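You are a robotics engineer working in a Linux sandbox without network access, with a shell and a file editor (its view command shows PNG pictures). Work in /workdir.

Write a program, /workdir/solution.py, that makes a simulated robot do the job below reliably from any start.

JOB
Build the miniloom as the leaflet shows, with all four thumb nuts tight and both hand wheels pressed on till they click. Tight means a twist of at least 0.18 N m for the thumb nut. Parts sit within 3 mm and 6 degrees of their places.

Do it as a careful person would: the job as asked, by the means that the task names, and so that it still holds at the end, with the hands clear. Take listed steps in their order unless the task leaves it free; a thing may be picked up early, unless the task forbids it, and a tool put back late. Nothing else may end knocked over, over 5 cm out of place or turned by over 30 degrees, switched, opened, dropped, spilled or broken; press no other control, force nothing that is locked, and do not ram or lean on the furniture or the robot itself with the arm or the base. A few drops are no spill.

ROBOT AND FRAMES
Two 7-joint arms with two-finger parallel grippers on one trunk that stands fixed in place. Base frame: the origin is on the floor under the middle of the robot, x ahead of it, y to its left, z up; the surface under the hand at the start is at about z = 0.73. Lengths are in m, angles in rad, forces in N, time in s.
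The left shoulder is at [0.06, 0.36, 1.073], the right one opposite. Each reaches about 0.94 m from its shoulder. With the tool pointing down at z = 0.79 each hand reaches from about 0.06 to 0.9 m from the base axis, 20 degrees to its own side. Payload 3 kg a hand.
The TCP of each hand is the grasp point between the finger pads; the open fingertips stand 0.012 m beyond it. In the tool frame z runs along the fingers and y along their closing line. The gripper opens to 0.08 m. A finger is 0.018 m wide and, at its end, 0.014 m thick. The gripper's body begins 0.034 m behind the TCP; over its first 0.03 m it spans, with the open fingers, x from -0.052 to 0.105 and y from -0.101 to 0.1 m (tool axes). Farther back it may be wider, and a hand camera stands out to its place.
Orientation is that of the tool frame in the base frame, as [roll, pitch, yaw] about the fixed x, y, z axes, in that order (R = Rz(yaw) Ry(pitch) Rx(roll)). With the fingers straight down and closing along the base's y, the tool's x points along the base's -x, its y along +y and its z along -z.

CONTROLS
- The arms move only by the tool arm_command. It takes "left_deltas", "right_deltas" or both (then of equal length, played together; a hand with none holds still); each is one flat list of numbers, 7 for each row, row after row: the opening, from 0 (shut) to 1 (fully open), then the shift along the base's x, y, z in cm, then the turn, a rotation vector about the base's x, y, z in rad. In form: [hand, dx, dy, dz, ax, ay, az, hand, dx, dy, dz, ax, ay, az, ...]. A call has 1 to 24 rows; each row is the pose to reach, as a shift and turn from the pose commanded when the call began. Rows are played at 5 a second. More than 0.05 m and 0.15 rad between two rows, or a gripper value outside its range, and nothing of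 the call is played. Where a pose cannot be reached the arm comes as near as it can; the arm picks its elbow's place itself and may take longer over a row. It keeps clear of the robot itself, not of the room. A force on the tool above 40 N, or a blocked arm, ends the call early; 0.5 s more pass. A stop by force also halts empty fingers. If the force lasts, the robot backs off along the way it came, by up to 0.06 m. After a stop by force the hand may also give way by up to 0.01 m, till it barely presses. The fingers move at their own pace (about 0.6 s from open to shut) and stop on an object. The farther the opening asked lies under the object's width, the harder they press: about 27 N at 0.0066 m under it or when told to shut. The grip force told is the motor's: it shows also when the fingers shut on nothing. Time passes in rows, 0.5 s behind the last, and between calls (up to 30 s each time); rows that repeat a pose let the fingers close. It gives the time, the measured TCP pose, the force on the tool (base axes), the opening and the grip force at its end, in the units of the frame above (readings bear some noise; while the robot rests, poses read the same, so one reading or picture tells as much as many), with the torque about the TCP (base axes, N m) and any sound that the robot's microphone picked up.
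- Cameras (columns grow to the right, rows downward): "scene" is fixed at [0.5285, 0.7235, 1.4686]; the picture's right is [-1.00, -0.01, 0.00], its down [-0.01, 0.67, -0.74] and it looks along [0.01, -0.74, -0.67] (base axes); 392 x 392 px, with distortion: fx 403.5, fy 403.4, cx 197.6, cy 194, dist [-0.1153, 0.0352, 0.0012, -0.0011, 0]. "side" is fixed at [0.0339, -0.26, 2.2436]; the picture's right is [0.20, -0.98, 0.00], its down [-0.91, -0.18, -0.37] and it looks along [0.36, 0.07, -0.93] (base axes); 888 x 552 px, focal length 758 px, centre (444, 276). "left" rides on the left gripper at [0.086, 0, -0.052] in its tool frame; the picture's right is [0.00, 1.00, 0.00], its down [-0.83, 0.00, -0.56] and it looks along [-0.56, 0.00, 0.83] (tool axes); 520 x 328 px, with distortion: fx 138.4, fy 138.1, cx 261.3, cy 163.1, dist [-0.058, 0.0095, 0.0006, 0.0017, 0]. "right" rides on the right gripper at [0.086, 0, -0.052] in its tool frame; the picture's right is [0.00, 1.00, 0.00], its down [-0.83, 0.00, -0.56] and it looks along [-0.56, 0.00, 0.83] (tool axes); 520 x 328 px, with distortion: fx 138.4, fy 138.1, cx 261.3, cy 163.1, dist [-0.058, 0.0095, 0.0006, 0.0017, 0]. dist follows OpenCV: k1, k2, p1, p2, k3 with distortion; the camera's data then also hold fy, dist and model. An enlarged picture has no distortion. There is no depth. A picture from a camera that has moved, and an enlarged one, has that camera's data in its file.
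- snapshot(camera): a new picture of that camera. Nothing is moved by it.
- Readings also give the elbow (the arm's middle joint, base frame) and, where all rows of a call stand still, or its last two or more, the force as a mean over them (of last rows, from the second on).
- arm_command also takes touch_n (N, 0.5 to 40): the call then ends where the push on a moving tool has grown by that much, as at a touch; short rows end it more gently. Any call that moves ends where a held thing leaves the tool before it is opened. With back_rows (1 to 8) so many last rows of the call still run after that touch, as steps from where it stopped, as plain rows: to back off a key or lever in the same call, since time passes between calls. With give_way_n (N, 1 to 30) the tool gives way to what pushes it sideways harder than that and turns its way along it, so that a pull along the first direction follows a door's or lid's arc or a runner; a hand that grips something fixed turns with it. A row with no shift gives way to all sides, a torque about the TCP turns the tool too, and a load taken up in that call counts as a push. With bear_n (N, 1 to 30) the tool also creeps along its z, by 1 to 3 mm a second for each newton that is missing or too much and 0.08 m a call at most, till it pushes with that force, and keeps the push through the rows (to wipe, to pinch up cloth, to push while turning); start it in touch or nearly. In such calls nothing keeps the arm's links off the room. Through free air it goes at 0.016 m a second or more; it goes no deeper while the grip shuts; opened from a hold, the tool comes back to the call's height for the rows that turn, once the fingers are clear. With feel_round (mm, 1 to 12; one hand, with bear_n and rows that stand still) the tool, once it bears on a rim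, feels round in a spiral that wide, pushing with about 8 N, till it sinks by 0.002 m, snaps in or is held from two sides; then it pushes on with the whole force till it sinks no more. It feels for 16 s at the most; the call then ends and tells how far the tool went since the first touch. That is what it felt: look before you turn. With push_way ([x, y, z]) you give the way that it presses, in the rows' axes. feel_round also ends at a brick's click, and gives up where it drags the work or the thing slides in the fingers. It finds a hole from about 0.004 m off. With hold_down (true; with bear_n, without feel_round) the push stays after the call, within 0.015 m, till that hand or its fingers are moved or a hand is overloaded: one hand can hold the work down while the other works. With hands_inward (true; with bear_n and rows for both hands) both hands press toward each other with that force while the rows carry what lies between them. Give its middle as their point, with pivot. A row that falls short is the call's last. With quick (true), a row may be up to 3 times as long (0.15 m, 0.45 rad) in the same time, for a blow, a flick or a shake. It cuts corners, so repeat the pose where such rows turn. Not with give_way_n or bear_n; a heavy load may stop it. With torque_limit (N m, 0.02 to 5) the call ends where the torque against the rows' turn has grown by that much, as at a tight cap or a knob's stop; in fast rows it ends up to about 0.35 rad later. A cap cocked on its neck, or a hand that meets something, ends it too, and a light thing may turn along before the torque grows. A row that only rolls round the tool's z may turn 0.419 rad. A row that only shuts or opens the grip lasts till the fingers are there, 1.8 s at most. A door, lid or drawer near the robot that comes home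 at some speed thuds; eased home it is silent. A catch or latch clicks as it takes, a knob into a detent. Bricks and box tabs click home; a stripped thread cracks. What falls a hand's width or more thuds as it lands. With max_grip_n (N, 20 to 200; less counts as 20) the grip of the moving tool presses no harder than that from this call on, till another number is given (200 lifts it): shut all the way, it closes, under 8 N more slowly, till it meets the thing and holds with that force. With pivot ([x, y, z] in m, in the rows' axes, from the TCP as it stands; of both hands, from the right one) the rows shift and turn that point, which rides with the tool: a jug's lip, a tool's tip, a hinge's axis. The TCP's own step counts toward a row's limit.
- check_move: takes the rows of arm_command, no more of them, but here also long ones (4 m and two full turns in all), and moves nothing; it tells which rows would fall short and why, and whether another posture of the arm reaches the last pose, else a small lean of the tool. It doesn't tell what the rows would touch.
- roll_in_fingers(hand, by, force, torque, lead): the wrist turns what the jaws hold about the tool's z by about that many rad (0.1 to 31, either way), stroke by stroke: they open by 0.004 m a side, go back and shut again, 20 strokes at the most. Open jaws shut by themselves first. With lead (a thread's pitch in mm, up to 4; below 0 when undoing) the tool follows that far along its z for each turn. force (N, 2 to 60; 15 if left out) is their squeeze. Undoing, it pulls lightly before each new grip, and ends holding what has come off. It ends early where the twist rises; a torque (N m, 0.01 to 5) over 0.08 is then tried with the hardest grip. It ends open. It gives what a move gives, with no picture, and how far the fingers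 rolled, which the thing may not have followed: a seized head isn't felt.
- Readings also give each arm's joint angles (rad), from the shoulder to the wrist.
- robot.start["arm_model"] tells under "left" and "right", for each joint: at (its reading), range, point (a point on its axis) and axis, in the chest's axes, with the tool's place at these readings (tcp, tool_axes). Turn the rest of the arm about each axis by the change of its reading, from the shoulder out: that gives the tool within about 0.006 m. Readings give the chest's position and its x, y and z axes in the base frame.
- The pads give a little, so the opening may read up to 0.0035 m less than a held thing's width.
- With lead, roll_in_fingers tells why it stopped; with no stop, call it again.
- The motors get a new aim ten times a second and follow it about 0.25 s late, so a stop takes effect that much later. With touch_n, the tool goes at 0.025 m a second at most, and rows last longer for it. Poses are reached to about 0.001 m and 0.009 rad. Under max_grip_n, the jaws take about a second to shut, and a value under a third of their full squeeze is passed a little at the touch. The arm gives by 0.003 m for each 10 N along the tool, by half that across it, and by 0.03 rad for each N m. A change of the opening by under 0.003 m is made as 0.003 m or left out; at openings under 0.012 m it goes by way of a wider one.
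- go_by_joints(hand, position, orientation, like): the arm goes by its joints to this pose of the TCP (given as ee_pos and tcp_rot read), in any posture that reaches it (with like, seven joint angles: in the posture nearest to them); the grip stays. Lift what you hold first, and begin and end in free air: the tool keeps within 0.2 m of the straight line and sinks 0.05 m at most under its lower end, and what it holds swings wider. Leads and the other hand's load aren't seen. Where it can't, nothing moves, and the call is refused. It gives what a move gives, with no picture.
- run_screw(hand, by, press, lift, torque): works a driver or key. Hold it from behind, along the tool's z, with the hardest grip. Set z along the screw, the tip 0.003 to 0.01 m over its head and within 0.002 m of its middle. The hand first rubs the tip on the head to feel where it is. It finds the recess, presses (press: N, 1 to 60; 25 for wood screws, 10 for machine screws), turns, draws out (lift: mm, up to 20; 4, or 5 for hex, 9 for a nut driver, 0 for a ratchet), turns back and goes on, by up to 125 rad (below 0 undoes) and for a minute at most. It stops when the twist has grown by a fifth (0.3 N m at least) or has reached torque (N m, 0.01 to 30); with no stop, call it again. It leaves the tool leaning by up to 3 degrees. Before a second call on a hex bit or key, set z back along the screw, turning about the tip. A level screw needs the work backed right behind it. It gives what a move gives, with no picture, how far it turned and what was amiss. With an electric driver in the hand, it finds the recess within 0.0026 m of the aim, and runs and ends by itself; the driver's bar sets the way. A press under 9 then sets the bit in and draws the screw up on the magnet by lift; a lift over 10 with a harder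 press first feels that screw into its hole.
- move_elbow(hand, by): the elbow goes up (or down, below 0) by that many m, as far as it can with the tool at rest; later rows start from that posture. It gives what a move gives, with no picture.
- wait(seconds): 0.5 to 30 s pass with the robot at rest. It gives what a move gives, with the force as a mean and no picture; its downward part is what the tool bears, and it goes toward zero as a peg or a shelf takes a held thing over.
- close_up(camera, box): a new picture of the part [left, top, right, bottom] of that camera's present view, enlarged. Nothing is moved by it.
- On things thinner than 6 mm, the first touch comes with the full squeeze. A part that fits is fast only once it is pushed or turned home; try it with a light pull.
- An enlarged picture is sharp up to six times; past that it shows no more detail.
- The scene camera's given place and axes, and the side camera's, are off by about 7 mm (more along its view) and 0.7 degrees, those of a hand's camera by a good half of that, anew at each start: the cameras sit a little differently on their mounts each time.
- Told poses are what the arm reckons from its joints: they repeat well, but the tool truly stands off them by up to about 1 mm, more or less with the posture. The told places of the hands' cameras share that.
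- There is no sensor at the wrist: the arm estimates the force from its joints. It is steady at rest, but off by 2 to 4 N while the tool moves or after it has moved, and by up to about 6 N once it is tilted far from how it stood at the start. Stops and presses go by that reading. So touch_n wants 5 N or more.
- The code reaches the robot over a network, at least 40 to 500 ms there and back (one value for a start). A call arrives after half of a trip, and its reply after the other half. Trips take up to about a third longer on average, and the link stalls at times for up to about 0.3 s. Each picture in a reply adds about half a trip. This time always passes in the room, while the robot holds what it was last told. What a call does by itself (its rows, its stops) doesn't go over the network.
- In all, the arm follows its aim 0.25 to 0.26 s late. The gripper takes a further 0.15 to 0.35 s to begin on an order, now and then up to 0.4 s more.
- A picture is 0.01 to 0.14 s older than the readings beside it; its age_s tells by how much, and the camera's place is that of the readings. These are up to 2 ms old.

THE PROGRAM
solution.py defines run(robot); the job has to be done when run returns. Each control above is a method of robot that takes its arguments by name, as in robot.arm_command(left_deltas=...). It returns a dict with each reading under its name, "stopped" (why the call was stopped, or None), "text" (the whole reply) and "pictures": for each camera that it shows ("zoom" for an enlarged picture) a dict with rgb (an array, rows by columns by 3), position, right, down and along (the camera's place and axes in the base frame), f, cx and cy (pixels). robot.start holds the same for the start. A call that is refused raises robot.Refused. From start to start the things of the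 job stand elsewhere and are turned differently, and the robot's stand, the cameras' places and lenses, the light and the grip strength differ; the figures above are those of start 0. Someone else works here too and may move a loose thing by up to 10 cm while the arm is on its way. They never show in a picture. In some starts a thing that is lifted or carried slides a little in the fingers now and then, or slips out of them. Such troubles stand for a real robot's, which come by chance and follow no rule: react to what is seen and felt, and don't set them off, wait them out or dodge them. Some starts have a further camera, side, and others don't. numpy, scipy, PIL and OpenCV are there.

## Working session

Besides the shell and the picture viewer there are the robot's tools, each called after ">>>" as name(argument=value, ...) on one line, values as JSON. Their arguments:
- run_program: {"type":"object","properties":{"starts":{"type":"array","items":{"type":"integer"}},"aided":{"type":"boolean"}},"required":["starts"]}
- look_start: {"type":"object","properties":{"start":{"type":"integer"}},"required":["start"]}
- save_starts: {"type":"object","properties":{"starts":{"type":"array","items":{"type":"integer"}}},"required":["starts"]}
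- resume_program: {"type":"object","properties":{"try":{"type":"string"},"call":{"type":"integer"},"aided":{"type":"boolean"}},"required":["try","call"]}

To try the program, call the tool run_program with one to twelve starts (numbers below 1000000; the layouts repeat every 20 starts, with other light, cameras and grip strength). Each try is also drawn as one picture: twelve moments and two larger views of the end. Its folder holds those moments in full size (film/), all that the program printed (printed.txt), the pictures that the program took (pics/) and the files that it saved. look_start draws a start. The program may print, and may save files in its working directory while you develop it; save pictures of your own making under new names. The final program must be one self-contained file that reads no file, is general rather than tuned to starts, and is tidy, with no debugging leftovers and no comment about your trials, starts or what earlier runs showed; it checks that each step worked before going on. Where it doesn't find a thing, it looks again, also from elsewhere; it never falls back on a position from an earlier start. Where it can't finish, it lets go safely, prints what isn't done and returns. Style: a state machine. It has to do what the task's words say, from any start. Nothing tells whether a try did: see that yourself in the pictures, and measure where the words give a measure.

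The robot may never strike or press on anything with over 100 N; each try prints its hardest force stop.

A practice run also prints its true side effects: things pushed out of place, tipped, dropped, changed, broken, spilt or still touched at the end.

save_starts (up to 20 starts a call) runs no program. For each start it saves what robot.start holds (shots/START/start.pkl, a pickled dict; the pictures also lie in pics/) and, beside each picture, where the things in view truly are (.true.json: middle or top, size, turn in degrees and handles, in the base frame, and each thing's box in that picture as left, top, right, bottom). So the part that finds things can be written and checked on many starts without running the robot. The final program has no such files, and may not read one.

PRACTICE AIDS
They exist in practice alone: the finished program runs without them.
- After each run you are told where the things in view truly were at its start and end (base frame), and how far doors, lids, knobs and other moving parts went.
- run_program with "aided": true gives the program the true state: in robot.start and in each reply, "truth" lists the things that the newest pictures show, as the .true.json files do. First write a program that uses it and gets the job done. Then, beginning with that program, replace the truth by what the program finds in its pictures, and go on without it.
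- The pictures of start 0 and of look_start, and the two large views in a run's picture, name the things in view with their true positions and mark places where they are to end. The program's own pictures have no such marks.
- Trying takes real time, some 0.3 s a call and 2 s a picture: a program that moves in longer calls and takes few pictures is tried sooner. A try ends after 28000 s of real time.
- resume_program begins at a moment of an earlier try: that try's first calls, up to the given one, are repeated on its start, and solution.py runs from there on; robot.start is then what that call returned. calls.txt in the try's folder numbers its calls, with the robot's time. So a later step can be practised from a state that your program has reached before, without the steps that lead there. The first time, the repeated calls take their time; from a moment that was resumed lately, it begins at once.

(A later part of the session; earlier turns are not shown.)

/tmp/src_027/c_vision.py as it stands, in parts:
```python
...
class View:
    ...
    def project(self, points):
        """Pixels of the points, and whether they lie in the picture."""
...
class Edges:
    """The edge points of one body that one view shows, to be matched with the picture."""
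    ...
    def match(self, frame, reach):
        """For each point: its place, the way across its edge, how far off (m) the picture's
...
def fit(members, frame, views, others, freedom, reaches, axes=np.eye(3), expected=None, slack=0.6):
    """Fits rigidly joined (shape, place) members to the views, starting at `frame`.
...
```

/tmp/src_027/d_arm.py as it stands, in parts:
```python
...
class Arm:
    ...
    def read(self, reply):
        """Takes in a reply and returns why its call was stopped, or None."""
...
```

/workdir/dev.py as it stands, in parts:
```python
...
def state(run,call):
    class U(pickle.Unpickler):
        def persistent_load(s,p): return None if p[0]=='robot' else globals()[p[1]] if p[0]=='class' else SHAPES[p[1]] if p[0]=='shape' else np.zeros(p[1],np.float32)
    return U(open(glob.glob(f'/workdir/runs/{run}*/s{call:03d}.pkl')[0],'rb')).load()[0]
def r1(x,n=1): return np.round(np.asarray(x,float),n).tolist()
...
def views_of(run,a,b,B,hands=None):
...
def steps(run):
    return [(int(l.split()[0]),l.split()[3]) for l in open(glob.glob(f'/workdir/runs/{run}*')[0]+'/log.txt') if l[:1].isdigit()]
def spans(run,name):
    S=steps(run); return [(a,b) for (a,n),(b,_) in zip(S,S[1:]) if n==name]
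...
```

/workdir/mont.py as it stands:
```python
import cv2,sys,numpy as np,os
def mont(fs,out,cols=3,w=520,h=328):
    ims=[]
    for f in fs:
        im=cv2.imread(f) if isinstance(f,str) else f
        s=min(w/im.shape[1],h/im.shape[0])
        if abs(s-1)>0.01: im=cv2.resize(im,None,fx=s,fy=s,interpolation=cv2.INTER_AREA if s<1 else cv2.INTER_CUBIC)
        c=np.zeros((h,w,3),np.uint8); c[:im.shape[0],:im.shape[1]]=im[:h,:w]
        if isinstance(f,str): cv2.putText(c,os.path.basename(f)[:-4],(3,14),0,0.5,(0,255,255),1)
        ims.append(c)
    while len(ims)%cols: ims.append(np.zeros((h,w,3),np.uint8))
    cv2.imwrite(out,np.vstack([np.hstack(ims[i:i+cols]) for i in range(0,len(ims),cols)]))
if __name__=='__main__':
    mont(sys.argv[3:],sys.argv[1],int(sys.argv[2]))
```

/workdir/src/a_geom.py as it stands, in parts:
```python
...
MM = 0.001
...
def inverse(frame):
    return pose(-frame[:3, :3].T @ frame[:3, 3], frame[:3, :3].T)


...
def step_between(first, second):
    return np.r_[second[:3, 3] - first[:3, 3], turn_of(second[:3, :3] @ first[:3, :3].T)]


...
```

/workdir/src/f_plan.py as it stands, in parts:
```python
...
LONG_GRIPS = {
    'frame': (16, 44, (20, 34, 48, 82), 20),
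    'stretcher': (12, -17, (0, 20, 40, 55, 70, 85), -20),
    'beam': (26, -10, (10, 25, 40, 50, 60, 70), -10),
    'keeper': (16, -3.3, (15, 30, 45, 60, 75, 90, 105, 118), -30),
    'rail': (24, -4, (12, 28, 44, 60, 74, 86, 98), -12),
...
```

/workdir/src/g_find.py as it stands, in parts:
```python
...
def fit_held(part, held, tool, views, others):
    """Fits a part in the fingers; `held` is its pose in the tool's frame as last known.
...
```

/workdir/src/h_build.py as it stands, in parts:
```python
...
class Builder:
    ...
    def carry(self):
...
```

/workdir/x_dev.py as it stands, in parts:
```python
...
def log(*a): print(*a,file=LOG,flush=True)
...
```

```bash
cd /workdir && for s in 60 74 68; do echo "== $s"; L=runs/029_start$s/log.txt; n=$(grep -n "approach == right heddle" $L | grep -v ASIDE | tail -1 | cut -d: -f1); sed -n "$n,\$p" $L | grep -vE " plan | grasp $| lift $| carry $|inspect| check $|stop:" | sed -E 's/\.0([],])/\1/g; s/, / /g; s/ r[0-9]+ / /; s/ q .*//' | cut -c1-130; done
```

```text
== 60
757 t1469 approach == right heddle mid -25 pitch 0 cost 0.7 from [105 -402 65] to [-13 14 133] 
   locate heddle [0.68 0.86 0.84] [1.8 -1.6 0 -0 0 -5.6]
767 t1487 sight short -48.0 err [93.8 -392.2 0 -6.5 5.9 -1596.8] F [-0.1 0.2 -2] w 7.5
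   held [0.95 0.82] 115 [-0.8 -0.6 -0.1 -0.1 36.1 1.9]
   loom [0.93 0.89] 407 [-12.8 13.9 -0.4 1 -0.7 21.8]
770 t1493 align short 102.6 err [0.9 0.8 0 -40.2 3.5 -2.8] F [0.1 -0.6 -0.9] w 7.5
   held [0.94 0.78] 98 [0.3 -0.1 0.2 -0.2 -5.5 0.5]
   loom [0.92 0.89] 903 [-13 13.7 -0.6 1.2 0.6 22.8]
772 t1496 insert short 82.4 err [0.3 -0.1 0 -0.7 -5.8 -4.5] F [-0.7 -0.4 -1.6] w 7.5
775 t1504 align short 18.8 err [-0.1 -0.5 0 -6.9 1.2 -2.3] F [-0.8 -1.3 -0.4] w 7.5
   held [1 0.85] 98 [-0.4 0.4 -0.2 -0.1 -3.5 -0.5]
   loom [0.92 0.9] 1359 [-13 13.6 -0.5 2.1 1.4 23]
777 t1506 insert short 20.4 err [-0.2 -0.5 0 6.8 -4.3 1.8] F [-0.4 -4.7 2.4] w 7.5
      at [0.1 -3.7 13.5]
   feel: the right tool went since the first touch: [-0.0003 0.0026 -0.0092] | stopped in row 3 (right hand): it sank and bears ag
      at [1 -2.1 1.6]
780 t1513 release short 1.6 err [1 -2.1 0 -48 -12.6 -6.1] F [-1.4 -0.6 0.3] w 7.5
   loom [0.88 0.85] 519 [-13 13.8 -0.3 1.7 2 24.8]
   locate block [0.8 0.92 0.49] [0.9 0.6 0 -0 0 41.3]
   locate block [0.69 0.88 0.46] [0.2 0 -0 0 0 8.7]
   locate heddle [0.83 0.98 0.71] [0.7 -3.2 0 -0 0 -4.1]
783 t1517 finish 
== 74
821 t1496 approach == right heddle mid -25 pitch 0 cost 0.6 from [60 -403 64] to [0 2 133] 
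   locate heddle [0.94 1 0.83] [0.7 -1.2 0.1 0 -0 -12.8]
832 t1517 sight short -48.6 err [34.7 -380.3 0 0.2 -1 -1580.2] F [-0.7 2.7 -2.9] w 7.5
   held [0.76 0.76] 132 [-0.7 -0.2 5.3 -0.2 97.4 1.5]
   loom [0.78 0.54] 367 [0.7 3.9 0 0.7 0.1 -5.3]
835 t1522 align short 97.8 err [-0.2 -0.1 0 -103 2 0.6] F [-0.3 3.1 -0.7] w 7.5
   held [0.92 0.78] 102 [0 0.4 -0.9 -0.8 14.7 0.6]
   loom [0.88 0.81] 859 [0.4 3.9 -0.3 1 1.2 -4.9]
837 t1525 insert short 84.7 err [0.4 -0.7 0 -17.1 0.5 -0.3] F [-0.6 2.1 -0.8] w 7.5
840 t1533 align short 19.6 err [-0.8 -0.3 0 1.9 1.4 -0.2] F [-1.9 1.9 -1.1] w 7.5
   held [0.87 0.71] 100 [0.1 -0 0 0.1 -0.9 -0.9]
   loom [0.88 0.83] 1335 [0.3 3.7 -0.3 1.9 2 -4.4]
842 t1535 insert short 18.4 err [0.3 0.4 0 2 0.4 0.2] F [-1.6 1.8 -1] w 7.5
      at [0.1 -0.2 3.5]
   feel: the right tool went since the first touch: [0.0008 -0.002 0.0001]
   held [0.88 0.85] 121 [-0.2 -0.3 0.4 0.2 16.7 -1]
   loom [0.89 0.88] 469 [0.8 3.6 -0.3 1 3.9 -3.5]
847 t1558 align short 21.0 err [0.6 -1.8 0 -9.8 0.3 -5.5] F [-1.8 4.1 -3.2] w 7.5
   held [0.85 0.74] 105 [0.2 0.4 -0.7 0.8 -25 0.4]
   loom [0.89 0.87] 945 [0.6 3.5 -0.3 1.9 3.8 -3.8]
849 t1561 insert short 20.1 err [0.7 -1.1 0 31.2 -3.6 4.8] F [-0.7 0.7 0.7] w 7.5
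      at [-0.1 -0 3.5]
   feel: the right tool went since the first touch: [0.0011 -0.001 0.0003]
   held [0.84 0.78] 123 [-0.5 -0.3 -0.1 0.1 -6.4 0.2]
   loom [0.91 0.9] 468 [0.7 3.6 -0.5 1.1 4.3 -2.4]
854 t1585 align short 20.5 err [1.3 -1 0 -6.6 -4.9 -14.8] F [-0.2 2.1 -2.3] w 7.5
   held [0.94 0.82] 98 [-0.2 -0.1 2.8 0.3 17.2 1.9]
   loom [0.91 0.89] 940 [0.6 3.6 -0.4 1.1 5.3 -2.5]
856 t1587 insert short 16.6 err [-0.1 0.3 0 -16.8 -0.1 0.1] F [-1.3 2.2 -2.7] w 7.5
      at [0.2 -0 1]
858 t1592 release short 1.0 err [0.2 -0 0 -6.8 -2.1 -0.1] F [-0.6 2.7 -0.5] w 7.5
   loom [0.9 0.88] 552 [0.3 3.7 -0.2 1.5 1.1 -3.1]
   locate block [0.68 0.87 0.5] [-0.7 1 0 -0 -0 -24.9]
   locate block [0.71 0.94 0.27] [0.1 -0 -0 0 0 -0.7]
   locate heddle [0.9 0.98 0.73] [0 -0.1 0 -0 -0 2.2]
861 t1596 finish 
== 68
929 t1845 approach == right heddle mid -25 pitch 0 cost 0.6 from [26 -404 65] to [1 8 132] 
   reach: left hand out of reach approached as far as the arm can: row 1
   locate heddle [0.94 1 0.86] [0.1 0.9 0.1 -0 -0 5.7]
940 t1866 sight short -46.9 err [-0.3 -386.3 0 7.8 -5.4 -1571.8] F [0 1.6 -1.8] w 7.5
   held [0.87 0.75] 124 [0.7 -0.8 0.9 0.2 62.5 -2.3]
   loom [0.81 0.75] 491 [3.6 8.3 -0.4 -0.7 -0.8 16.1]
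943 t1872 align short 100.4 err [-2.2 -2 0 -61.9 1.2 1.9] F [2 2.3 -0.9] w 7.5
   held [0.89 0.72] 97 [-0.1 -0.3 0.2 -0.2 -5.3 0.2]
   loom [0.86 0.85] 986 [3.1 8.4 -0.6 -0.8 -0.3 17.6]
945 t1875 insert short 82.8 err [1 0 0 1.6 -0.3 -2.7] F [0.8 -0.2 -0.6] w 7.5
948 t1882 align short 20.7 err [0.4 -1.3 0 7.6 1.9 -1.6] F [1.3 -2.9 3.2] w 7.5
   held [1 0.77] 96 [0.1 0.1 0.2 -0.1 -6.4 -2.3]
   loom [0.88 0.87] 1448 [3.1 8.6 -0.5 -1.7 -0.1 17.3]
950 t1884 insert short 19.7 err [0.5 -1.7 0 8.9 -1.4 7.9] F [-1.2 -6.7 7.3] w 7.5
      at [0.3 -2.6 17.3]
      at [0.6 -3 16.8]
   feel: the right tool went since the first touch: [-0.0045 0.0029 0.0011] | stopped in row 3 (right hand): it sank and bears aga
      at [-4.1 0.5 3.2]
   feel: the right tool went since the first touch: [0.0015 -0.0033 -0.001] | stopped in row 3 (right hand): it sank and bears aga
      at [-1 -3.4 1.3]
   held [0.86 0.7] 116 [-0.1 0.1 0.2 -0.2 -7.9 -0.3]
   loom [0.92 0.89] 465 [3.2 8.8 -0.4 0.8 1.7 17.3]
956 t1911 align short 26.5 err [-1.5 -3.2 0 8.6 -17 5.5] F [1.6 0.4 1.6] w 7.5
   held [0.97 0.75] 97 [0.1 0.2 0.1 -0.1 -6.3 0.5]
   loom [0.91 0.88] 924 [3.2 8.8 -0.4 0.9 1.9 17.2]
958 t1913 insert short 18.6 err [0.8 -2.7 0 -2.5 -1.1 -4.1] F [0.6 -3 2.8] w 7.5
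      at [0.8 -3.1 19.6]
      at [1.6 -2.9 20.4]
   feel: the right tool went since the first touch: [-0.0003 -0.0018 -0.0045] | stopped in row 3 (right hand): it sank and bears a
      at [1.4 -4.7 15.9]
   feel: the right tool went since the first touch: [-0.0015 0.0016 -0.0056] | stopped in row 3 (right hand): it sank and bears ag
      at [0.3 -2.8 0.8]
962 t1931 release short 0.8 err [0.3 -2.8 0 -37.5 -3.7 -2.1] F [-1.1 0.8 -0.6] w 7.5
   loom [0.89 0.87] 558 [3.3 8.7 -0.4 0.2 1.5 17.3]
   locate block [0.64 0.89 0.2] [0.4 0.2 -0 0 -0 10]
   locate block [0.78 0.88 0.52] [-1.1 0.2 -0 -0 -0 -19]
   locate heddle [0.85 0.97 0.7] [-0.1 -2.9 0 -0 -0 7.2]
965 t1935 finish 
```

```bash
cd /workdir; cat > /tmp/h.py <<'E'
import glob,re
for d in sorted(glob.glob('runs/02[4-9]*')):
    try: L=open(d+'/log.txt').read().split('\n')
    except: continue
    on=False;out=[]
    for l in L:
        w=l.split()
        if not w: continue
        if l[0].isdigit():
            if w[3]=='approach':
                on=w[6]=='heddle' and 'ASIDE' not in l
                if on: out.append(f'|{w[5][0]}{w[8]},{w[10]} #{w[0]}')
            if on and w[3]=='release': out.append('='+w[5])
        elif on and w[0]=='held':
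            v=eval(l[l.rindex('['):]); out.append(f'({v[2]:.1f} {v[4]:.0f})')
        elif on and w[0]=='locate' and w[1]=='heddle' and out[-1][0]=='=':
            v=eval(l[l.rindex('['):]); out.append(f'y{v[1]}')
    if out: print(d[5:],*out[:14])
E
python3 /tmp/h.py; sed -n 1,60p dev.py | grep -n "^def"; grep -n "^def" dev.py; ls runs/029_start68/film | head -20
```

```text
024_start33 |r-25,0 #753 |r-25,0 #766 (-0.5 6) (-0.4 7) (-0.3 4) =-1.2 y-1.0
024_start36 |r-25,0 #735 (-0.1 2) (-0.2 2) (-0.1 1) =2.0 y0.5
024_start37 |r-25,0 #733 (-0.2 3) (-0.2 2) (-0.2 -0) =0.7 y1.7
024_start40 |r-25,0 #792
024_start42 |r-25,0 #735 |r-25,0 #749 (-0.5 6) (-0.4 7) (-0.4 4) =1.6 y-0.1
024_start44 |r-25,0 #834
027_start52 |r-25,0 #800 |r-25,0 #823 (0.2 5) (-0.1 3) (-0.1 -1) =1.7 y0.1
027_start54 |r-25,0 #1030 |r-25,0 #1052 (-0.1 -1) (-0.1 -0) (-0.1 -1) (-0.1 -2) (-0.1 -2) =0.7 y-2.0
027_start55 |r-25,0 #900 |l-25,0 #925 (0.1 -8) (0.1 -5) (-9.3 -256) (0.1 -3) (0.1 -3) =0.5 y-0.7
027_start57 |r-25,0 #1101 |r-25,0 #1123 (-0.1 -1) (-0.0 -1) (-0.1 -1) =2.1 y-3.3
027_start58 |r-25,0 #1067 (-0.3 3) |r-25,0 #1091 (-0.3 3) (-0.1 4) (-0.1 0) =2.0 y-3.2
027_start59 |r-25,0 #857 |r-94,0 #878 (-0.1 -3) (-0.1 4) (-0.2 2) (-0.1 2) (-0.1 0) =1.9 y1.2
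027_start63 |r-25,0 #1019 |r94,0 #1041 (-0.5 4) (-0.1 4) (-0.1 2) (-0.1 3) (-0.1 0) =0.5 y2.7
029_start60 |r-25,0 #757 (-0.1 36) (0.2 -6) (-0.2 -4) =1.6 y-3.2
029_start62 |r-25,0 #777 (-0.1 4) (-0.2 3) (-0.2 2) =2.4 y-0.1
029_start64 |r-25,0 #917 (-0.2 3) (-0.2 2) (-0.2 1) =1.7 y0.0
029_start65 |r-25,0 #772 (-0.1 4) (0.0 4) (-0.2 -2) =2.0 y0.8
029_start66 |r-25,0 #743 (0.0 2) (-0.0 0) (-0.1 1) =1.7 y0.7
029_start68 |r-25,0 #929 (0.9 62) (0.2 -5) (0.2 -6) (0.2 -8) (0.1 -6) =0.8 y-2.9
029_start74 |r-25,0 #821 (5.3 97) (-0.9 15) (0.0 -1) (0.4 17) (-0.7 -25) (-0.1 -6) (2.8 17) =1.0 y-0.1
029_start77 |r-25,0 #761 (-1.9 24) (-0.0 -1) (-0.0 -5) (-4.7 -85) (0.1 -3) (-4.9 -191) (-3.6 -198) (2.4 39) (0.0 -3) (-0.1 -2) (0.0 -3) (0.4 -22) (0.1 -2)
029_start78 |r-25,0 #812 (-0.3 4) (-0.1 3) (-0.2 2) (0.0 -6) (0.2 -5) (0.1 -5) =2.4 y-2.6
4:def pic(f):
6:def ray(v,px):
8:def hit(v,px,axis,val):
10:def overlay(v,bodies,s=2,others=()):
17:def ortho(v,origin,u,w,ur,wr,ppm=4,grid=10):
28:def state(run,call):
32:def r1(x,n=1): return np.round(np.asarray(x,float),n).tolist()
34:def views_of(run,a,b,B,hands=None):
52:def true_body(t):
56:def looks(run):
60:def truth_of(run,a,b):
4:def pic(f):
6:def ray(v,px):
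8:def hit(v,px,axis,val):
10:def overlay(v,bodies,s=2,others=()):
17:def ortho(v,origin,u,w,ur,wr,ppm=4,grid=10):
28:def state(run,call):
32:def r1(x,n=1): return np.round(np.asarray(x,float),n).tolist()
34:def views_of(run,a,b,B,hands=None):
52:def true_body(t):
56:def looks(run):
60:def truth_of(run,a,b):
63:def steps(run):
65:def spans(run,name):
67:def tile(ims,cols,w,out='pics/a.jpg'):
00_0s.png
01_52s.png
02_110s.png
03_177s.png
04_285s.png
05_448s.png
06_693s.png
07_857s.png
08_1060s.png
09_1315s.png
10_1620s.png
11_1940s.png
```

```bash
cd /workdir; sed -n 28,66p dev.py; sed -n '/^class Edges/,/^def fit(/p' src/c_vision.py
```

```text
def state(run,call):
    class U(pickle.Unpickler):
        def persistent_load(s,p): return None if p[0]=='robot' else globals()[p[1]] if p[0]=='class' else SHAPES[p[1]] if p[0]=='shape' else np.zeros(p[1],np.float32)
    return U(open(glob.glob(f'/workdir/runs/{run}*/s{call:03d}.pkl')[0],'rb')).load()[0]
def r1(x,n=1): return np.round(np.asarray(x,float),n).tolist()
CAM=pose((.086,0,-.052),np.array([[0,1,0],[-.829,0,-.559],[-.559,0,.829]]).T)
def views_of(run,a,b,B,hands=None):
    d=glob.glob(f'/workdir/runs/{run}*')[0]; out=[]
    if os.path.exists(d+'/looks.pkl'):
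        f=open(d+'/looks.pkl','rb'); L=[]
        while f.peek(1): L.append(pickle.load(f))
        J={f:json.load(open(f)) for f in glob.glob(d+'/pics/*.json') if 'true' not in f}
        for n,meta,mount,tool,width in L:
            if a<n<=b:
                f=min(J,key=lambda f:length(np.subtract(J[f]['position'],meta['position']))+abs(J[f]['cx']-meta['cx'])+abs(J[f].get('age_s',0)-meta.get('age_s',0))+length(np.subtract(J[f]['right'],meta['right'])))
                v=View(pic(f[:-4]+'png'),mount,[(fingers(round(width*1e3)),tool),(PALM_BODY,tool)]); v.n=n; out.append(v)
        return out
    calls=[int(l.split()[0]) for l in open(d+'/calls.txt') if 'close_up' in l or 'snapshot' in l]
    for n,f in zip(calls,sorted(f for f in glob.glob(d+'/pics/*.png') if '/000_' not in f)):
        if a<n<=b:
            v=View(pic(f)); tool=v.told@inverse(CAM); h={'L':'left','R':'right'}[hands[len(out)]]
            v.remount(B.arms[h].mount); v.blockers=[(fingers(80),tool),(PALM_BODY,tool)]; v.n=n; out.append(v)
    return out
KN={'side frame':'frame','keeper strip':'keeper','cross rail':'rail','loom beam':'beam','heddle block':'block','stretcher':'stretcher','small heddle':'heddle','thumb nut':'nut','hand wheel':'wheel'}
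def true_body(t):
    k=KN[t['name']]; yaw=t['yaw']+{'frame':90,'keeper':90,'beam':-90,'block':90,'wheel':180}.get(k,0)
    R=turn(Z*np.radians(yaw)); c=SHAPES[k].corners; mid=(c.min(0)+c.max(0))/2
    b=Body(k,pose(np.array(t['centre'])-R@mid,R)); b.t=t; return b
def looks(run):
    f=open(glob.glob(f'/workdir/runs/{run}*')[0]+'/looks.pkl','rb'); L=[]
    while f.peek(1): L.append(pickle.load(f))
    return L
def truth_of(run,a,b):
    T={(t['name'],tuple(np.round(t['centre'],2))):t for n,m,*_ in looks(run) if a<n<=b for t in m['truth'] or () if t['name'] in KN}
    return [true_body(t) for t in T.values()]
def steps(run):
    return [(int(l.split()[0]),l.split()[3]) for l in open(glob.glob(f'/workdir/runs/{run}*')[0]+'/log.txt') if l[:1].isdigit()]
def spans(run,name):
    S=steps(run); return [(a,b) for (a,n),(b,_) in zip(S,S[1:]) if n==name]
class Edges:
    """The edge points of one body that one view shows, to be matched with the picture."""

    def __init__(self, view, shape, frame, others):
        self.view, self.shape = view, shape
        index, outline = shape.edges_seen_from(carry(inverse(frame), view.eye))
        points = carry(frame, shape.points[index])
        keep = view.project(points)[1]
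        keep[keep] = view.unhidden(points[keep], others)
        self.index, self.outline = index[keep], outline[keep]

    def match(self, frame, reach):
        """For each point: its place, the way across its edge, how far off (m) the picture's
        edge lies that way, the size of a pixel there, and the edge's strength."""
        view = self.view
        points = carry(frame, self.shape.points[self.index])
        tangents = self.shape.tangents[self.index] @ frame[:3, :3].T
        across = unit(np.cross(tangents, points - view.eye))
        pixels = view.project(points)[0]
        along = unit(view.project(points + 1e-4 * tangents)[0] - pixels)
        normal = along[:, ::-1] * (1, -1)
        scale = ((view.project(points + 1e-4 * across)[0] - pixels) * normal).sum(1) / 1e-4
        normal, scale = normal * np.sign(scale)[:, None], np.maximum(np.abs(scale), 1)
        span = np.clip(reach * scale, 2, 40)
        steps = np.arange(-np.ceil(span.max()) - 2, np.ceil(span.max()) + 3)
        line = pixels[:, None] + steps[None, :, None] * normal[:, None]
        profile = sum(sample(view.contrast, line + side * along[:, None]) for side in (-1.0, 0.0, 1.0)) / 3
        slope = length(profile[:, 2:] - profile[:, :-2])
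        slope /= profile[:, :, 0].mean(1, keepdims=True) + 40
        before, middle, after, steps = slope[:, :-2], slope[:, 1:-1], slope[:, 2:], steps[2:-2]
        peaks = (middle >= before) & (middle > after) & (np.abs(steps) <= span[:, None])
        best = np.argmax(peaks * np.sqrt(middle) * np.exp(-(steps / span[:, None]) ** 2), 1)
        pick = np.arange(len(best)), best
        bend = np.minimum(before[pick] + after[pick] - 2 * middle[pick], -1e-9)
        offset = steps[best] + np.clip(0.5 * (before[pick] - after[pick]) / bend, -0.5, 0.5)
        return points, across, offset / scale, 1 / scale, middle[pick] * peaks[pick]

    def equations(self, frame, reach):
        """Points, ways across, misses and their weights."""
        points, across, miss, pixel, strength = self.match(frame, reach)
        trust = np.clip(strength / 0.1 - 0.2, 0, 1) * np.where(self.outline, 1, 0.3)
        return points, across, miss, trust / (pixel ** 2 + (0.5 * MM) ** 2)


def robust_step(rows, miss, weight, scale, stiffness, strayed):
    """A least-squares step that sheds outliers; a prior pulls back what has strayed."""
    step = np.zeros(rows.shape[1])
    for width in (2 * scale, scale, scale, scale):
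        share = weight / (1 + ((miss - rows @ step) / width) ** 2) ** 2
        weighted = rows * share[:, None]
        step = np.linalg.solve(weighted.T @ rows + np.diag(stiffness), weighted.T @ miss - stiffness * strayed)
    return step


class Fit:
    """The outcome of fitting shapes to pictures. `quality` is the share of their outline
    that the pictures confirm, `weakest` that share for the worst confirmed direction."""

    def __init__(self, frame, matches, slack):
        self.frame, self.quality, self.weakest, self.count = frame, 0.0, 0.0, 0
        if not matches:
            return
        _, across, miss, pixel, strength = (np.concatenate(column) for column in zip(*matches))
        self.count = len(miss)
        if self.count < 10:
            return
        good = np.clip(strength / 0.06 - 0.5, 0, 1) * np.exp(-(miss / (slack * MM + 0.6 * pixel)) ** 4)
        self.quality = good.mean()
        bearing = (across @ frame[:3, :3]) ** 2
        self.weakest = ((good @ bearing + 0.3) / (bearing.sum(0) + 0.6)).min()

    @property
    def merit(self):
        return self.quality + self.weakest


def fit(members, frame, views, others, freedom, reaches, axes=np.eye(3), expected=None, slack=0.6):
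```

```bash
cd /workdir && sed -n 10,16p dev.py; sed -n 67,75p dev.py; cat > /tmp/h2.py <<'E'
from dev import *
ims=[]
for run,c,c2 in (('029_start60',767,772),('029_start68',940,945),('029_start74',832,837),('029_start62',0,0)):
    if not c: c=spans(run,'sight')[-1][0]; c2=spans(run,'insert')[-2][0]
    B=state(run,c); V=views_of(run,c,c2,B); part=B.job.part
    for v in V[:2]:
        tool=v.blockers[0][1]
        F0=fit([(part.shape,B.held)],tool,[v],B.bench.fitted,(1.5,.7,1,.3,1,.4),(2.5,2,1.5,1,1),tool[:3,:3])
        F=fit_held(part,B.held,tool,[v],B.bench.fitted)
        print(run,v.n,v.rgb.shape,r1([F0.quality,F0.weakest,F.quality,F.weakest],2),r1(step_between(B.held,F.frame)*1e3))
        p=v.project(carry(tool@B.held,np.array([[-.102,0,0],[.102,0,0]])))[0]; p=p[np.argmin(p[:,1])]
        r=int(v.f*0.13) if hasattr(v,'f') else 40
        x0,y0=int(p[0])-r,max(int(p[1])-r,0); im=v.rgb[y0:y0+2*r,x0:x0+2*r,::-1].astype(np.uint8); s=300/(2*r); im=cv2.resize(im,(300,300),interpolation=cv2.INTER_CUBIC)
        for H,col in((B.held,(0,0,255)),(F.frame,(255,0,0))):
            for q in v.project(carry(tool@H,np.array([[a*.102,b*.004,0] for a in(1,-1) for b in (1,-1)])))[0]:
                cv2.circle(im,(int((q[0]-x0+.5)*s),int((q[1]-y0+.5)*s)),2,col,-1)
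        ims.append(im)
cv2.imwrite('pics/a.jpg',np.vstack([np.hstack(ims[0::2]),np.hstack(ims[1::2])]))
E
python3 /tmp/h2.py
```

```text
def overlay(v,bodies,s=2,others=()):
    im=cv2.resize(v.rgb[...,::-1].astype(np.uint8),None,fx=s,fy=s,interpolation=cv2.INTER_CUBIC)
    for i,(sh,T) in enumerate(bodies):
        e=Edges(v,sh,T,[b for k,b in enumerate(bodies) if k!=i]+list(others))
        px=v.project(carry(T,sh.points[e.index]))[0]
        for p,o in zip(px,e.outline): cv2.circle(im,tuple(np.int32(((p+.5)*s-.5)*16)),12,(255,0,255) if o else (255,255,0),-1,cv2.LINE_AA,4)
    return im
def tile(ims,cols,w,out='pics/a.jpg'):
    ims=[cv2.resize(i,(w,int(w*ims[0].shape[0]/ims[0].shape[1])),interpolation=cv2.INTER_AREA) for i in ims]; ims+=[ims[0]*0]*(-len(ims)%cols)
    cv2.imwrite('/workdir/'+out,np.vstack([np.hstack(ims[i:i+cols]) for i in range(0,len(ims),cols)]))
bgr=lambda v:v.rgb[...,::-1].astype(np.uint8)
029_start60 770 (327, 520, 3) [0.71, 0.69, 0.95, 0.82] [-0.8, -0.6, -0.1, -0.1, 36.1, 1.9]
029_start60 772 (327, 520, 3) [0.67, 0.65, 0.94, 0.79] [-0.6, -0.6, 1.2, 0.3, 37.0, 1.2]
029_start68 943 (327, 520, 3) [0.8, 0.67, 0.87, 0.75] [0.7, -0.8, 0.9, 0.2, 62.5, -2.3]
029_start68 945 (327, 520, 3) [0.87, 0.68, 0.87, 0.68] [0.7, -1.0, -0.1, -0.3, 5.1, -3.6]
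029_start74 835 (327, 520, 3) [0.75, 0.53, 0.76, 0.76] [-0.7, -0.2, 5.3, -0.2, 97.4, 1.5]
029_start74 837 (327, 520, 3) [0.67, 0.61, 0.93, 0.78] [-0.7, 0.3, 3.0, -1.0, 100.2, 0.2]
029_start62 791 (327, 520, 3) [0.84, 0.68, 0.84, 0.68] [0.1, -0.2, -0.1, -0.2, 3.9, 1.4]
029_start62 793 (327, 520, 3) [0.91, 0.71, 0.91, 0.71] [0.2, 0.1, -0.2, -0.1, 4.0, 3.5]
```

View /workdir/pics/a.jpg

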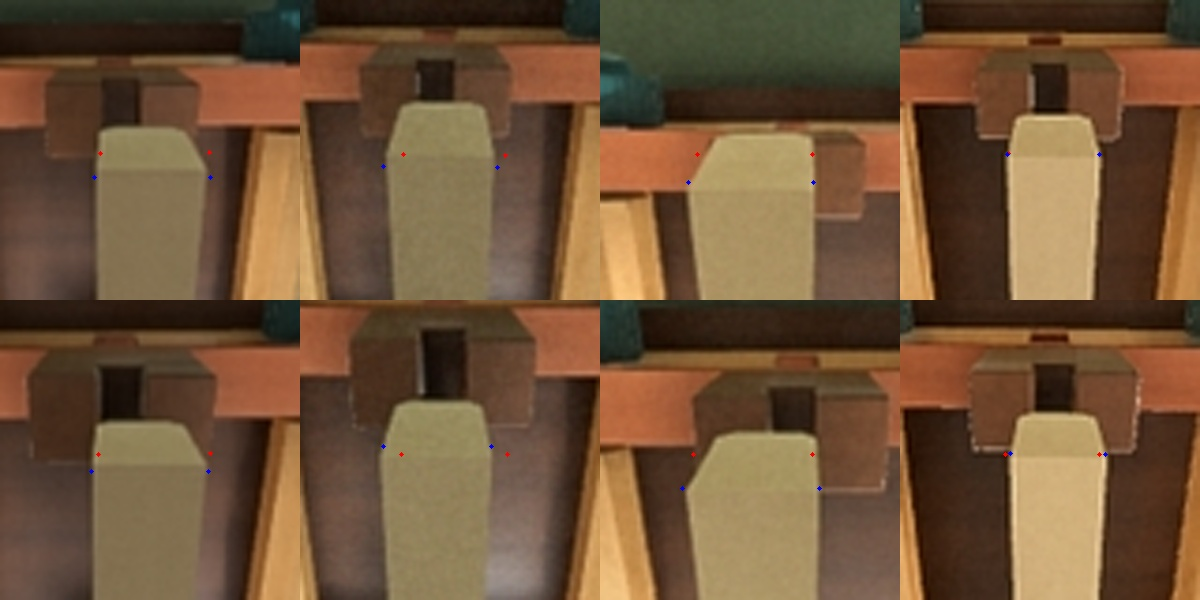

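```bash
cd /workdir && sed -i 's/np.argmin(p\[:,1\])/np.argmax(p[:,1])/; s/r=int(v.f\*0.13) if hasattr(v,.f.) else 40/r=25/; s/300/250/g; /print(run/d' /tmp/h2.py && python3 /tmp/h2.py
```

```text
Traceback (most recent call last):
  File "/tmp/h2.py", line 12, in <module>
    x0,y0=int(p[0])-r,max(int(p[1])-r,0); im=v.rgb[y0:y0+2*r,x0:x0+2*r,::-1].astype(np.uint8); s=250/(2*r); im=cv2.resize(im,(250,250),interpolation=cv2.INTER_CUBIC)
                                                                                                               ~~~~~~~~~~^^^^^^^^^^^^^^^^^^^^^^^^^^^^^^^^^^^^^^^^^^^^
cv2.error: OpenCV(4.12.0) /io/opencv/modules/imgproc/src/resize.cpp:4208: error: (-215:Assertion failed) !ssize.empty() in function 'resize'
```

View /workdir/pics/a.jpg

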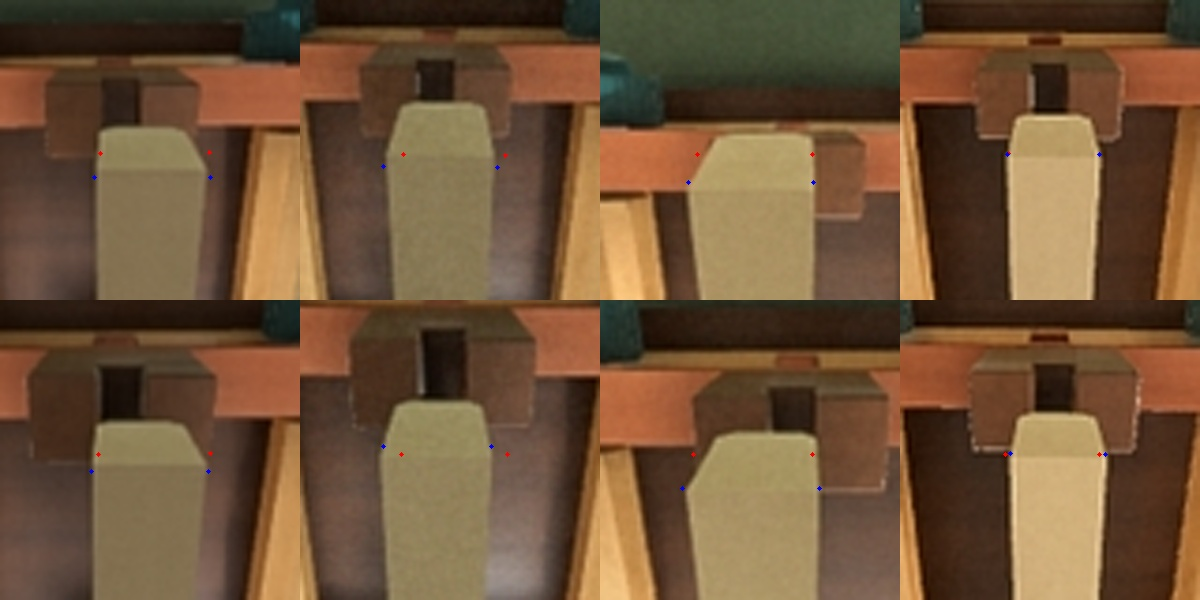

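```bash
cd /workdir; cat > /tmp/h3.py <<'E'
from dev import *
import dev,sys
FL=[.5]
def equations(self, frame, reach):
    points, across, miss, pixel, strength = self.match(frame, reach)
    trust = np.clip(strength / 0.1 - 0.2, 0, 1) * np.where(self.outline, 1, 0.3)
    return points, across, miss, trust / ((FL[1]*pixel) ** 2 + (FL[0] * MM) ** 2)
Edges.equations=equations
run=sys.argv[1]
S=[a for a,b in spans(run,'sight') if state(run,a).job.kind=='heddle']
if S:
    c=S[0]; B=state(run,c); part=B.job.part; out=[]
    end=[a for a,n in steps(run) if a>c and n in('release','recover')][0]
    for v in views_of(run,c,end,B)[:4]:
        tool=v.blockers[0][1]; FL[:]=[.5,1]
        F=fit([(part.shape,B.held)],tool,[v],B.bench.fitted,(3,.7,1,.3,1,.4),(4,2.5,2,1.5),tool[:3,:3])
        FL[:]=[.04,.3]
        F=fit([(part.shape,B.held)],F.frame,[v],B.bench.fitted,(3,.7,3,.3,4,.4),(1.5,1,1,.7,.7),tool[:3,:3])
        s=step_between(np.eye(4),inverse(tool)@F.frame)*1e3
        out.append(f'({s[0]:.1f} {s[2]:.1f} {s[4]:.0f} q{F.merit:.2f})')
    print(run,*out)
E
cat par.sh; ./par.sh /tmp/h3.py $(ls runs | grep -E '^02[79]')
```

```text
#!/bin/bash
# par.sh script args...: two processes, half the arguments each
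export OMP_NUM_THREADS=1 OPENBLAS_NUM_THREADS=1; s=$1; shift; n=$(( ($#+1)/2 ))
(timeout 560 python3 $s "${@:1:$n}" > /tmp/a 2>&1 & timeout 560 python3 $s "${@:$((n+1))}" > /tmp/b 2>&1; wait); cat /tmp/a /tmp/b
029_start60 (-0.7 -0.9 7 q1.74) (-0.3 -0.9 9 q1.72) (-0.7 -1.5 7 q1.82)
```

```bash
cd /workdir && export OMP_NUM_THREADS=1; ls runs | grep -E '^02[79]' | timeout 550 xargs -P2 -n1 python3 /tmp/h3.py 2>&1 | grep '^0' | sort
```

```text
027_start52
027_start54
027_start55
027_start57
027_start58 (-1.0 -1.5 5 q1.72)
027_start59
027_start63
029_start60 (-0.7 -0.9 7 q1.74) (-0.3 -0.9 9 q1.72) (-0.7 -1.5 7 q1.82)
029_start62 (0.2 -1.1 11 q1.47) (0.4 -1.7 8 q1.57) (0.0 -1.5 7 q1.69)
029_start64 (0.1 -2.1 -11 q1.69) (-0.3 -1.9 -4 q1.60) (-0.1 -2.0 -4 q1.78)
029_start65 (1.4 -1.1 5 q1.63) (0.9 0.3 28 q1.73) (1.9 -2.5 -27 q1.73)
029_start66 (1.4 -0.1 8 q1.64) (1.3 -0.3 -1 q1.69) (1.3 -0.4 1 q1.75)
029_start68 (0.8 0.2 40 q1.56) (0.8 -0.1 37 q1.65) (0.9 -0.2 18 q1.76) (1.2 -0.8 -50 q1.66)
029_start74 (-0.5 2.3 110 q1.44) (-0.4 1.5 103 q1.72) (-0.3 1.1 100 q1.72) (-0.5 0.2 100 q1.65)
029_start77 (1.0 -2.5 -0 q1.67) (0.7 -2.3 15 q1.65) (0.6 -2.8 -19 q1.80) (0.9 -2.8 -65 q1.76)
029_start78 (-0.9 -1.5 16 q1.57) (-1.2 -0.9 19 q1.63) (-0.8 -1.3 14 q1.73) (-0.9 -1.1 -37 q1.56)
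```

```bash
cd /workdir; cat > /tmp/h4.py <<'E'
from dev import *
import dev,sys,collections
FL=[.5,1]
def equations(self, frame, reach):
    points, across, miss, pixel, strength = self.match(frame, reach)
    trust = np.clip(strength / 0.1 - 0.2, 0, 1) * np.where(self.outline, 1, 0.3)
    return points, across, miss, trust / ((FL[1]*pixel) ** 2 + (FL[0] * MM) ** 2)
Edges.equations=equations
run=sys.argv[1]; O=collections.defaultdict(list)
S=steps(run)
for i,(c,n) in enumerate(S):
    if n!='sight' or S[i+1][1]!='align': continue
    B=state(run,c); part=B.job.part
    if part.kind not in LONG_GRIPS: continue
    for v in views_of(run,c,S[i+2][0],B)[:2]:
        tool=v.blockers[0][1]; FL[:]=[.5,1]
        F0=fit([(part.shape,B.held)],tool,[v],B.bench.fitted,(1.5,.7,1,.3,1,.4),(2.5,2,1.5,1,1),tool[:3,:3])
        FL[:]=[.04,.3]
        F=fit([(part.shape,B.held)],F0.frame,[v],B.bench.fitted,(3,.7,3,.3,4,.4),(1.5,1,1,.7,.7),tool[:3,:3])
        s=step_between(np.eye(4),inverse(tool)@F.frame)*1e3; s0=step_between(np.eye(4),inverse(tool)@F0.frame)*1e3
        O[part.kind].append(f'({s0[4]:.0f}>{s[4]:.0f} z{s[2]:.1f})')
for k in O: print(k,run[-2:],*O[k][:4])
E
export OMP_NUM_THREADS=1; for s in 62 64 66 78 83 60; do echo 029_start$s; done | timeout 550 xargs -P2 -n1 python3 /tmp/h4.py 2>&1 | sort; grep -n "LONG_GRIPS" src/f_plan.py | head -3;  sed -n '/^LONG_GRIPS/,/^def pinches/p' src/f_plan.py | head -70
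```

```text
beam 60 (0>2 z-1.0) (2>4 z-1.1) (0>0 z-0.7) (0>-3 z-1.2)
beam 62 (1>0 z-1.3) (1>-3 z-1.6) (21>36 z-1.5) (14>61 z-1.0)
beam 64 (-2>-10 z-1.2) (-2>-10 z-1.0) (7>6 z-0.8) (7>3 z-0.8)
beam 66 (1>-3 z-1.2) (2>0 z-1.0) (9>15 z-0.9) (5>13 z-0.6)
beam 78 (-1>-2 z-1.0) (2>2 z-0.7) (3>8 z-1.0) (1>-2 z-1.2)
beam 83 (3>4 z-0.8) (3>0 z-1.5) (4>0 z-0.4) (5>2 z-0.6)
frame 60 (-3>-5 z0.8) (-7>-13 z0.4) (-8>-14 z0.7) (-9>-15 z0.2)
frame 62 (2>1 z-0.9) (2>1 z-1.0) (3>3 z0.1) (2>2 z0.2)
frame 64 (-7>-11 z0.0) (-7>-10 z-0.1) (1>0 z-0.2) (2>-2 z-0.8)
frame 66 (-4>-5 z-0.1) (-4>-12 z-0.5) (-1>-3 z-0.4) (-2>-12 z-0.7)
frame 78 (-4>-5 z-0.7) (-0>-9 z-0.9) (-0>-2 z-0.1) (-3>-9 z-0.4)
frame 83 (-6>-9 z-0.4) (-6>-10 z-0.5) (-4>-6 z-0.3) (-3>-11 z-0.6)
heddle 60 (5>7 z-0.9) (4>7 z-1.0)
heddle 62 (4>11 z-1.1) (4>8 z-1.7)
heddle 64 (3>-11 z-2.1) (4>-4 z-1.9)
heddle 66 (3>8 z-0.0) (1>-3 z-0.5)
heddle 78 (4>16 z-1.5) (4>19 z-0.9)
keeper 60 (2>2 z-0.1) (-0>-0 z-0.3) (3>4 z-0.3) (4>5 z-0.2)
keeper 62 (2>2 z-0.9) (4>6 z-0.4) (1>1 z0.0) (1>1 z-0.3)
keeper 64 (4>6 z-0.4) (5>7 z-0.3) (12>95 z2.1) (11>96 z2.2)
keeper 66 (3>2 z-0.6) (-0>-0 z-0.5) (1>1 z-0.5) (3>4 z-0.6)
keeper 78 (-1>-2 z-0.5) (-2>-3 z-0.6) (7>10 z0.2) (7>9 z0.0)
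keeper 83 (2>3 z-0.3) (1>2 z0.2) (1>-2 z-1.0) (-1>-5 z-0.8)
rail 60 (3>4 z-0.5) (6>14 z0.6) (-3>-3 z0.3) (-2>-2 z0.2)
rail 62 (-3>-2 z0.4) (-0>-3 z-0.2) (-4>-5 z0.0) (-5>-3 z0.5)
rail 64 (-0>-2 z-0.4) (1>2 z-0.3) (0>-3 z0.4) (1>0 z0.2)
rail 66 (8>17 z1.1) (8>18 z1.0) (-6>-8 z-0.3) (-6>-10 z-0.3)
rail 78 (-0>-0 z0.1) (2>4 z0.4) (3>3 z-0.2) (3>3 z0.4)
stretcher 60 (4>12 z-0.7) (3>4 z-0.7)
stretcher 62 (0>-8 z-0.8) (0>-11 z-0.9)
stretcher 64 (4>4 z-1.1) (4>-4 z-1.3)
stretcher 66 (2>-0 z-0.3) (0>-1 z-0.0)
stretcher 78 (4>1 z-1.1) (5>-0 z-1.2)
stretcher 83 (4>7 z-1.0) (6>10 z-1.2)
7:LONG_GRIPS = {
48:    if kind in LONG_GRIPS:
49:        width, level, places, best = LONG_GRIPS[kind]
LONG_GRIPS = {
    'frame': (16, 44, (20, 34, 48, 82), 20),
    'stretcher': (12, -17, (0, 20, 40, 55, 70, 85), -20),
    'beam': (26, -10, (10, 25, 40, 50, 60, 70), -10),
    'keeper': (16, -3.3, (15, 30, 45, 60, 75, 90, 105, 118), -30),
    'rail': (24, -4, (12, 28, 44, 60, 74, 86, 98), -12),
    'heddle': (8, -16, (5, 25, 45, 65), -25),
}
# Ways to pinch a part that has fallen over: closing direction, width, depth of the fingertips, and places (mm).
PINCHES = {
    'frame': [(Z, 66, 6.5, [(s * x, 0, 33) for s in BOTH for x in (20, 43)])],
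    'stretcher': [(way, width, 4.5, [(s * x, 0, z) for s in BOTH for x in (30, 50, 70)])
                  for way, width, z in ((Z, 30, -15), (Y, 12, -8))],
    'keeper': [(Z, 10, 6, [(s * x, 0, 0) for s in BOTH for x in (30, 55, 80, 115)])],
    'rail': [(Z, 12, 6, [(s * x, 0, 0) for s in BOTH for x in (30, 52, 74)])],
    'nut': [(turn(Z * np.radians(yaw)) @ X, 26, 2.5, [(0, 0, 2)]) for yaw in range(0, 180, 15)],
    'wheel': [(Z, 42, 4, [(0, 0, 0)])],
    'block': [(way, width, 6, [(0, 0, z) for z in (8, 16)]) for way, width in ((X, 36), (Y, 16))],
    'heddle': [(Z, 18, 2.7, [(s * 94, 0, -9) for s in BOTH])],
}
MEETING = np.array([0.45, 0, 1.08])
FINGER_ROOM, PALM_ROOM, AMPLE_ROOM = 1 * MM, 4 * MM, 6 * MM
EASY, FEASIBLE = 5.0, 99.0


class Grasp:
    """A way to hold a part: `tool` is the tool's pose in the part's frame. In a rough grasp the part may roll."""

    def __init__(self, rotation, tips, width, cost, up=Z, rough=False):
        self.tool = pose((np.array(tips) + 9 * abs(rotation[:, 0] @ up) * up) * MM, rotation) @ at(0, 0, -12)
        self.width, self.cost, self.rough = width, cost, rough


def tool_turned(yaw, pitch):
    return turn(Z * np.radians(yaw)) @ turn(Y * np.radians(pitch)) @ DOWN


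@functools.lru_cache(maxsize=None)
def grasps(kind):
    """The ways to hold a kind of part, the best first."""
    found = []
    if kind in LONG_GRIPS:
        width, level, places, best = LONG_GRIPS[kind]
        for place, side, yaw, pitch in itertools.product(places, BOTH, (0, 180), (0, 12, -12, 25, -25, 40, -40)):
            middle = side * place * (1 if yaw == 0 else -1)
            cost = abs(middle - best) / 50 + max(place - 55, 0) / 30 + abs(pitch) / 20
            found.append(Grasp(tool_turned(yaw, pitch), (side * place, 0, level), width, cost))
    elif kind == 'nut':
        for yaw, pitch in itertools.product(range(0, 360, 15), (0, 15, -15, 30, -30)):
            found.append(Grasp(tool_turned(yaw, pitch), (0, 0, -3.5), 26, abs(pitch) / 20))
    elif kind == 'block':
        for yaw, level, pitch in itertools.product(range(0, 360, 90), (26, 38), (0, 15, -15, 30, -30, 45, -45)):
            cost = abs(pitch) / 20 + (yaw % 180) / 180 + (level - 26) / 15
            found.append(Grasp(tool_turned(yaw, pitch), (0, 0, level), 36 if yaw % 180 else 16, cost))
    else:
        for roll, lean, yaw in itertools.product(range(-30, 31, 10), (30, 37, 44, 52, 60), (180, 0)):
            rotation = turn(X * np.radians(roll)) @ turn(Y * np.radians(lean)) @ tool_turned(yaw, 0)
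            found.append(Grasp(rotation, (0, 0, 0), 42, abs(roll) / 30 + (lean - 30) / 30 + (yaw == 0) * 2))
            found[-1].tool[:3, 3] = np.array([9, 0, 3.5]) * MM
    return clear_of_hand(kind, found)


@functools.lru_cache(maxsize=None)
def pinches(kind):
```

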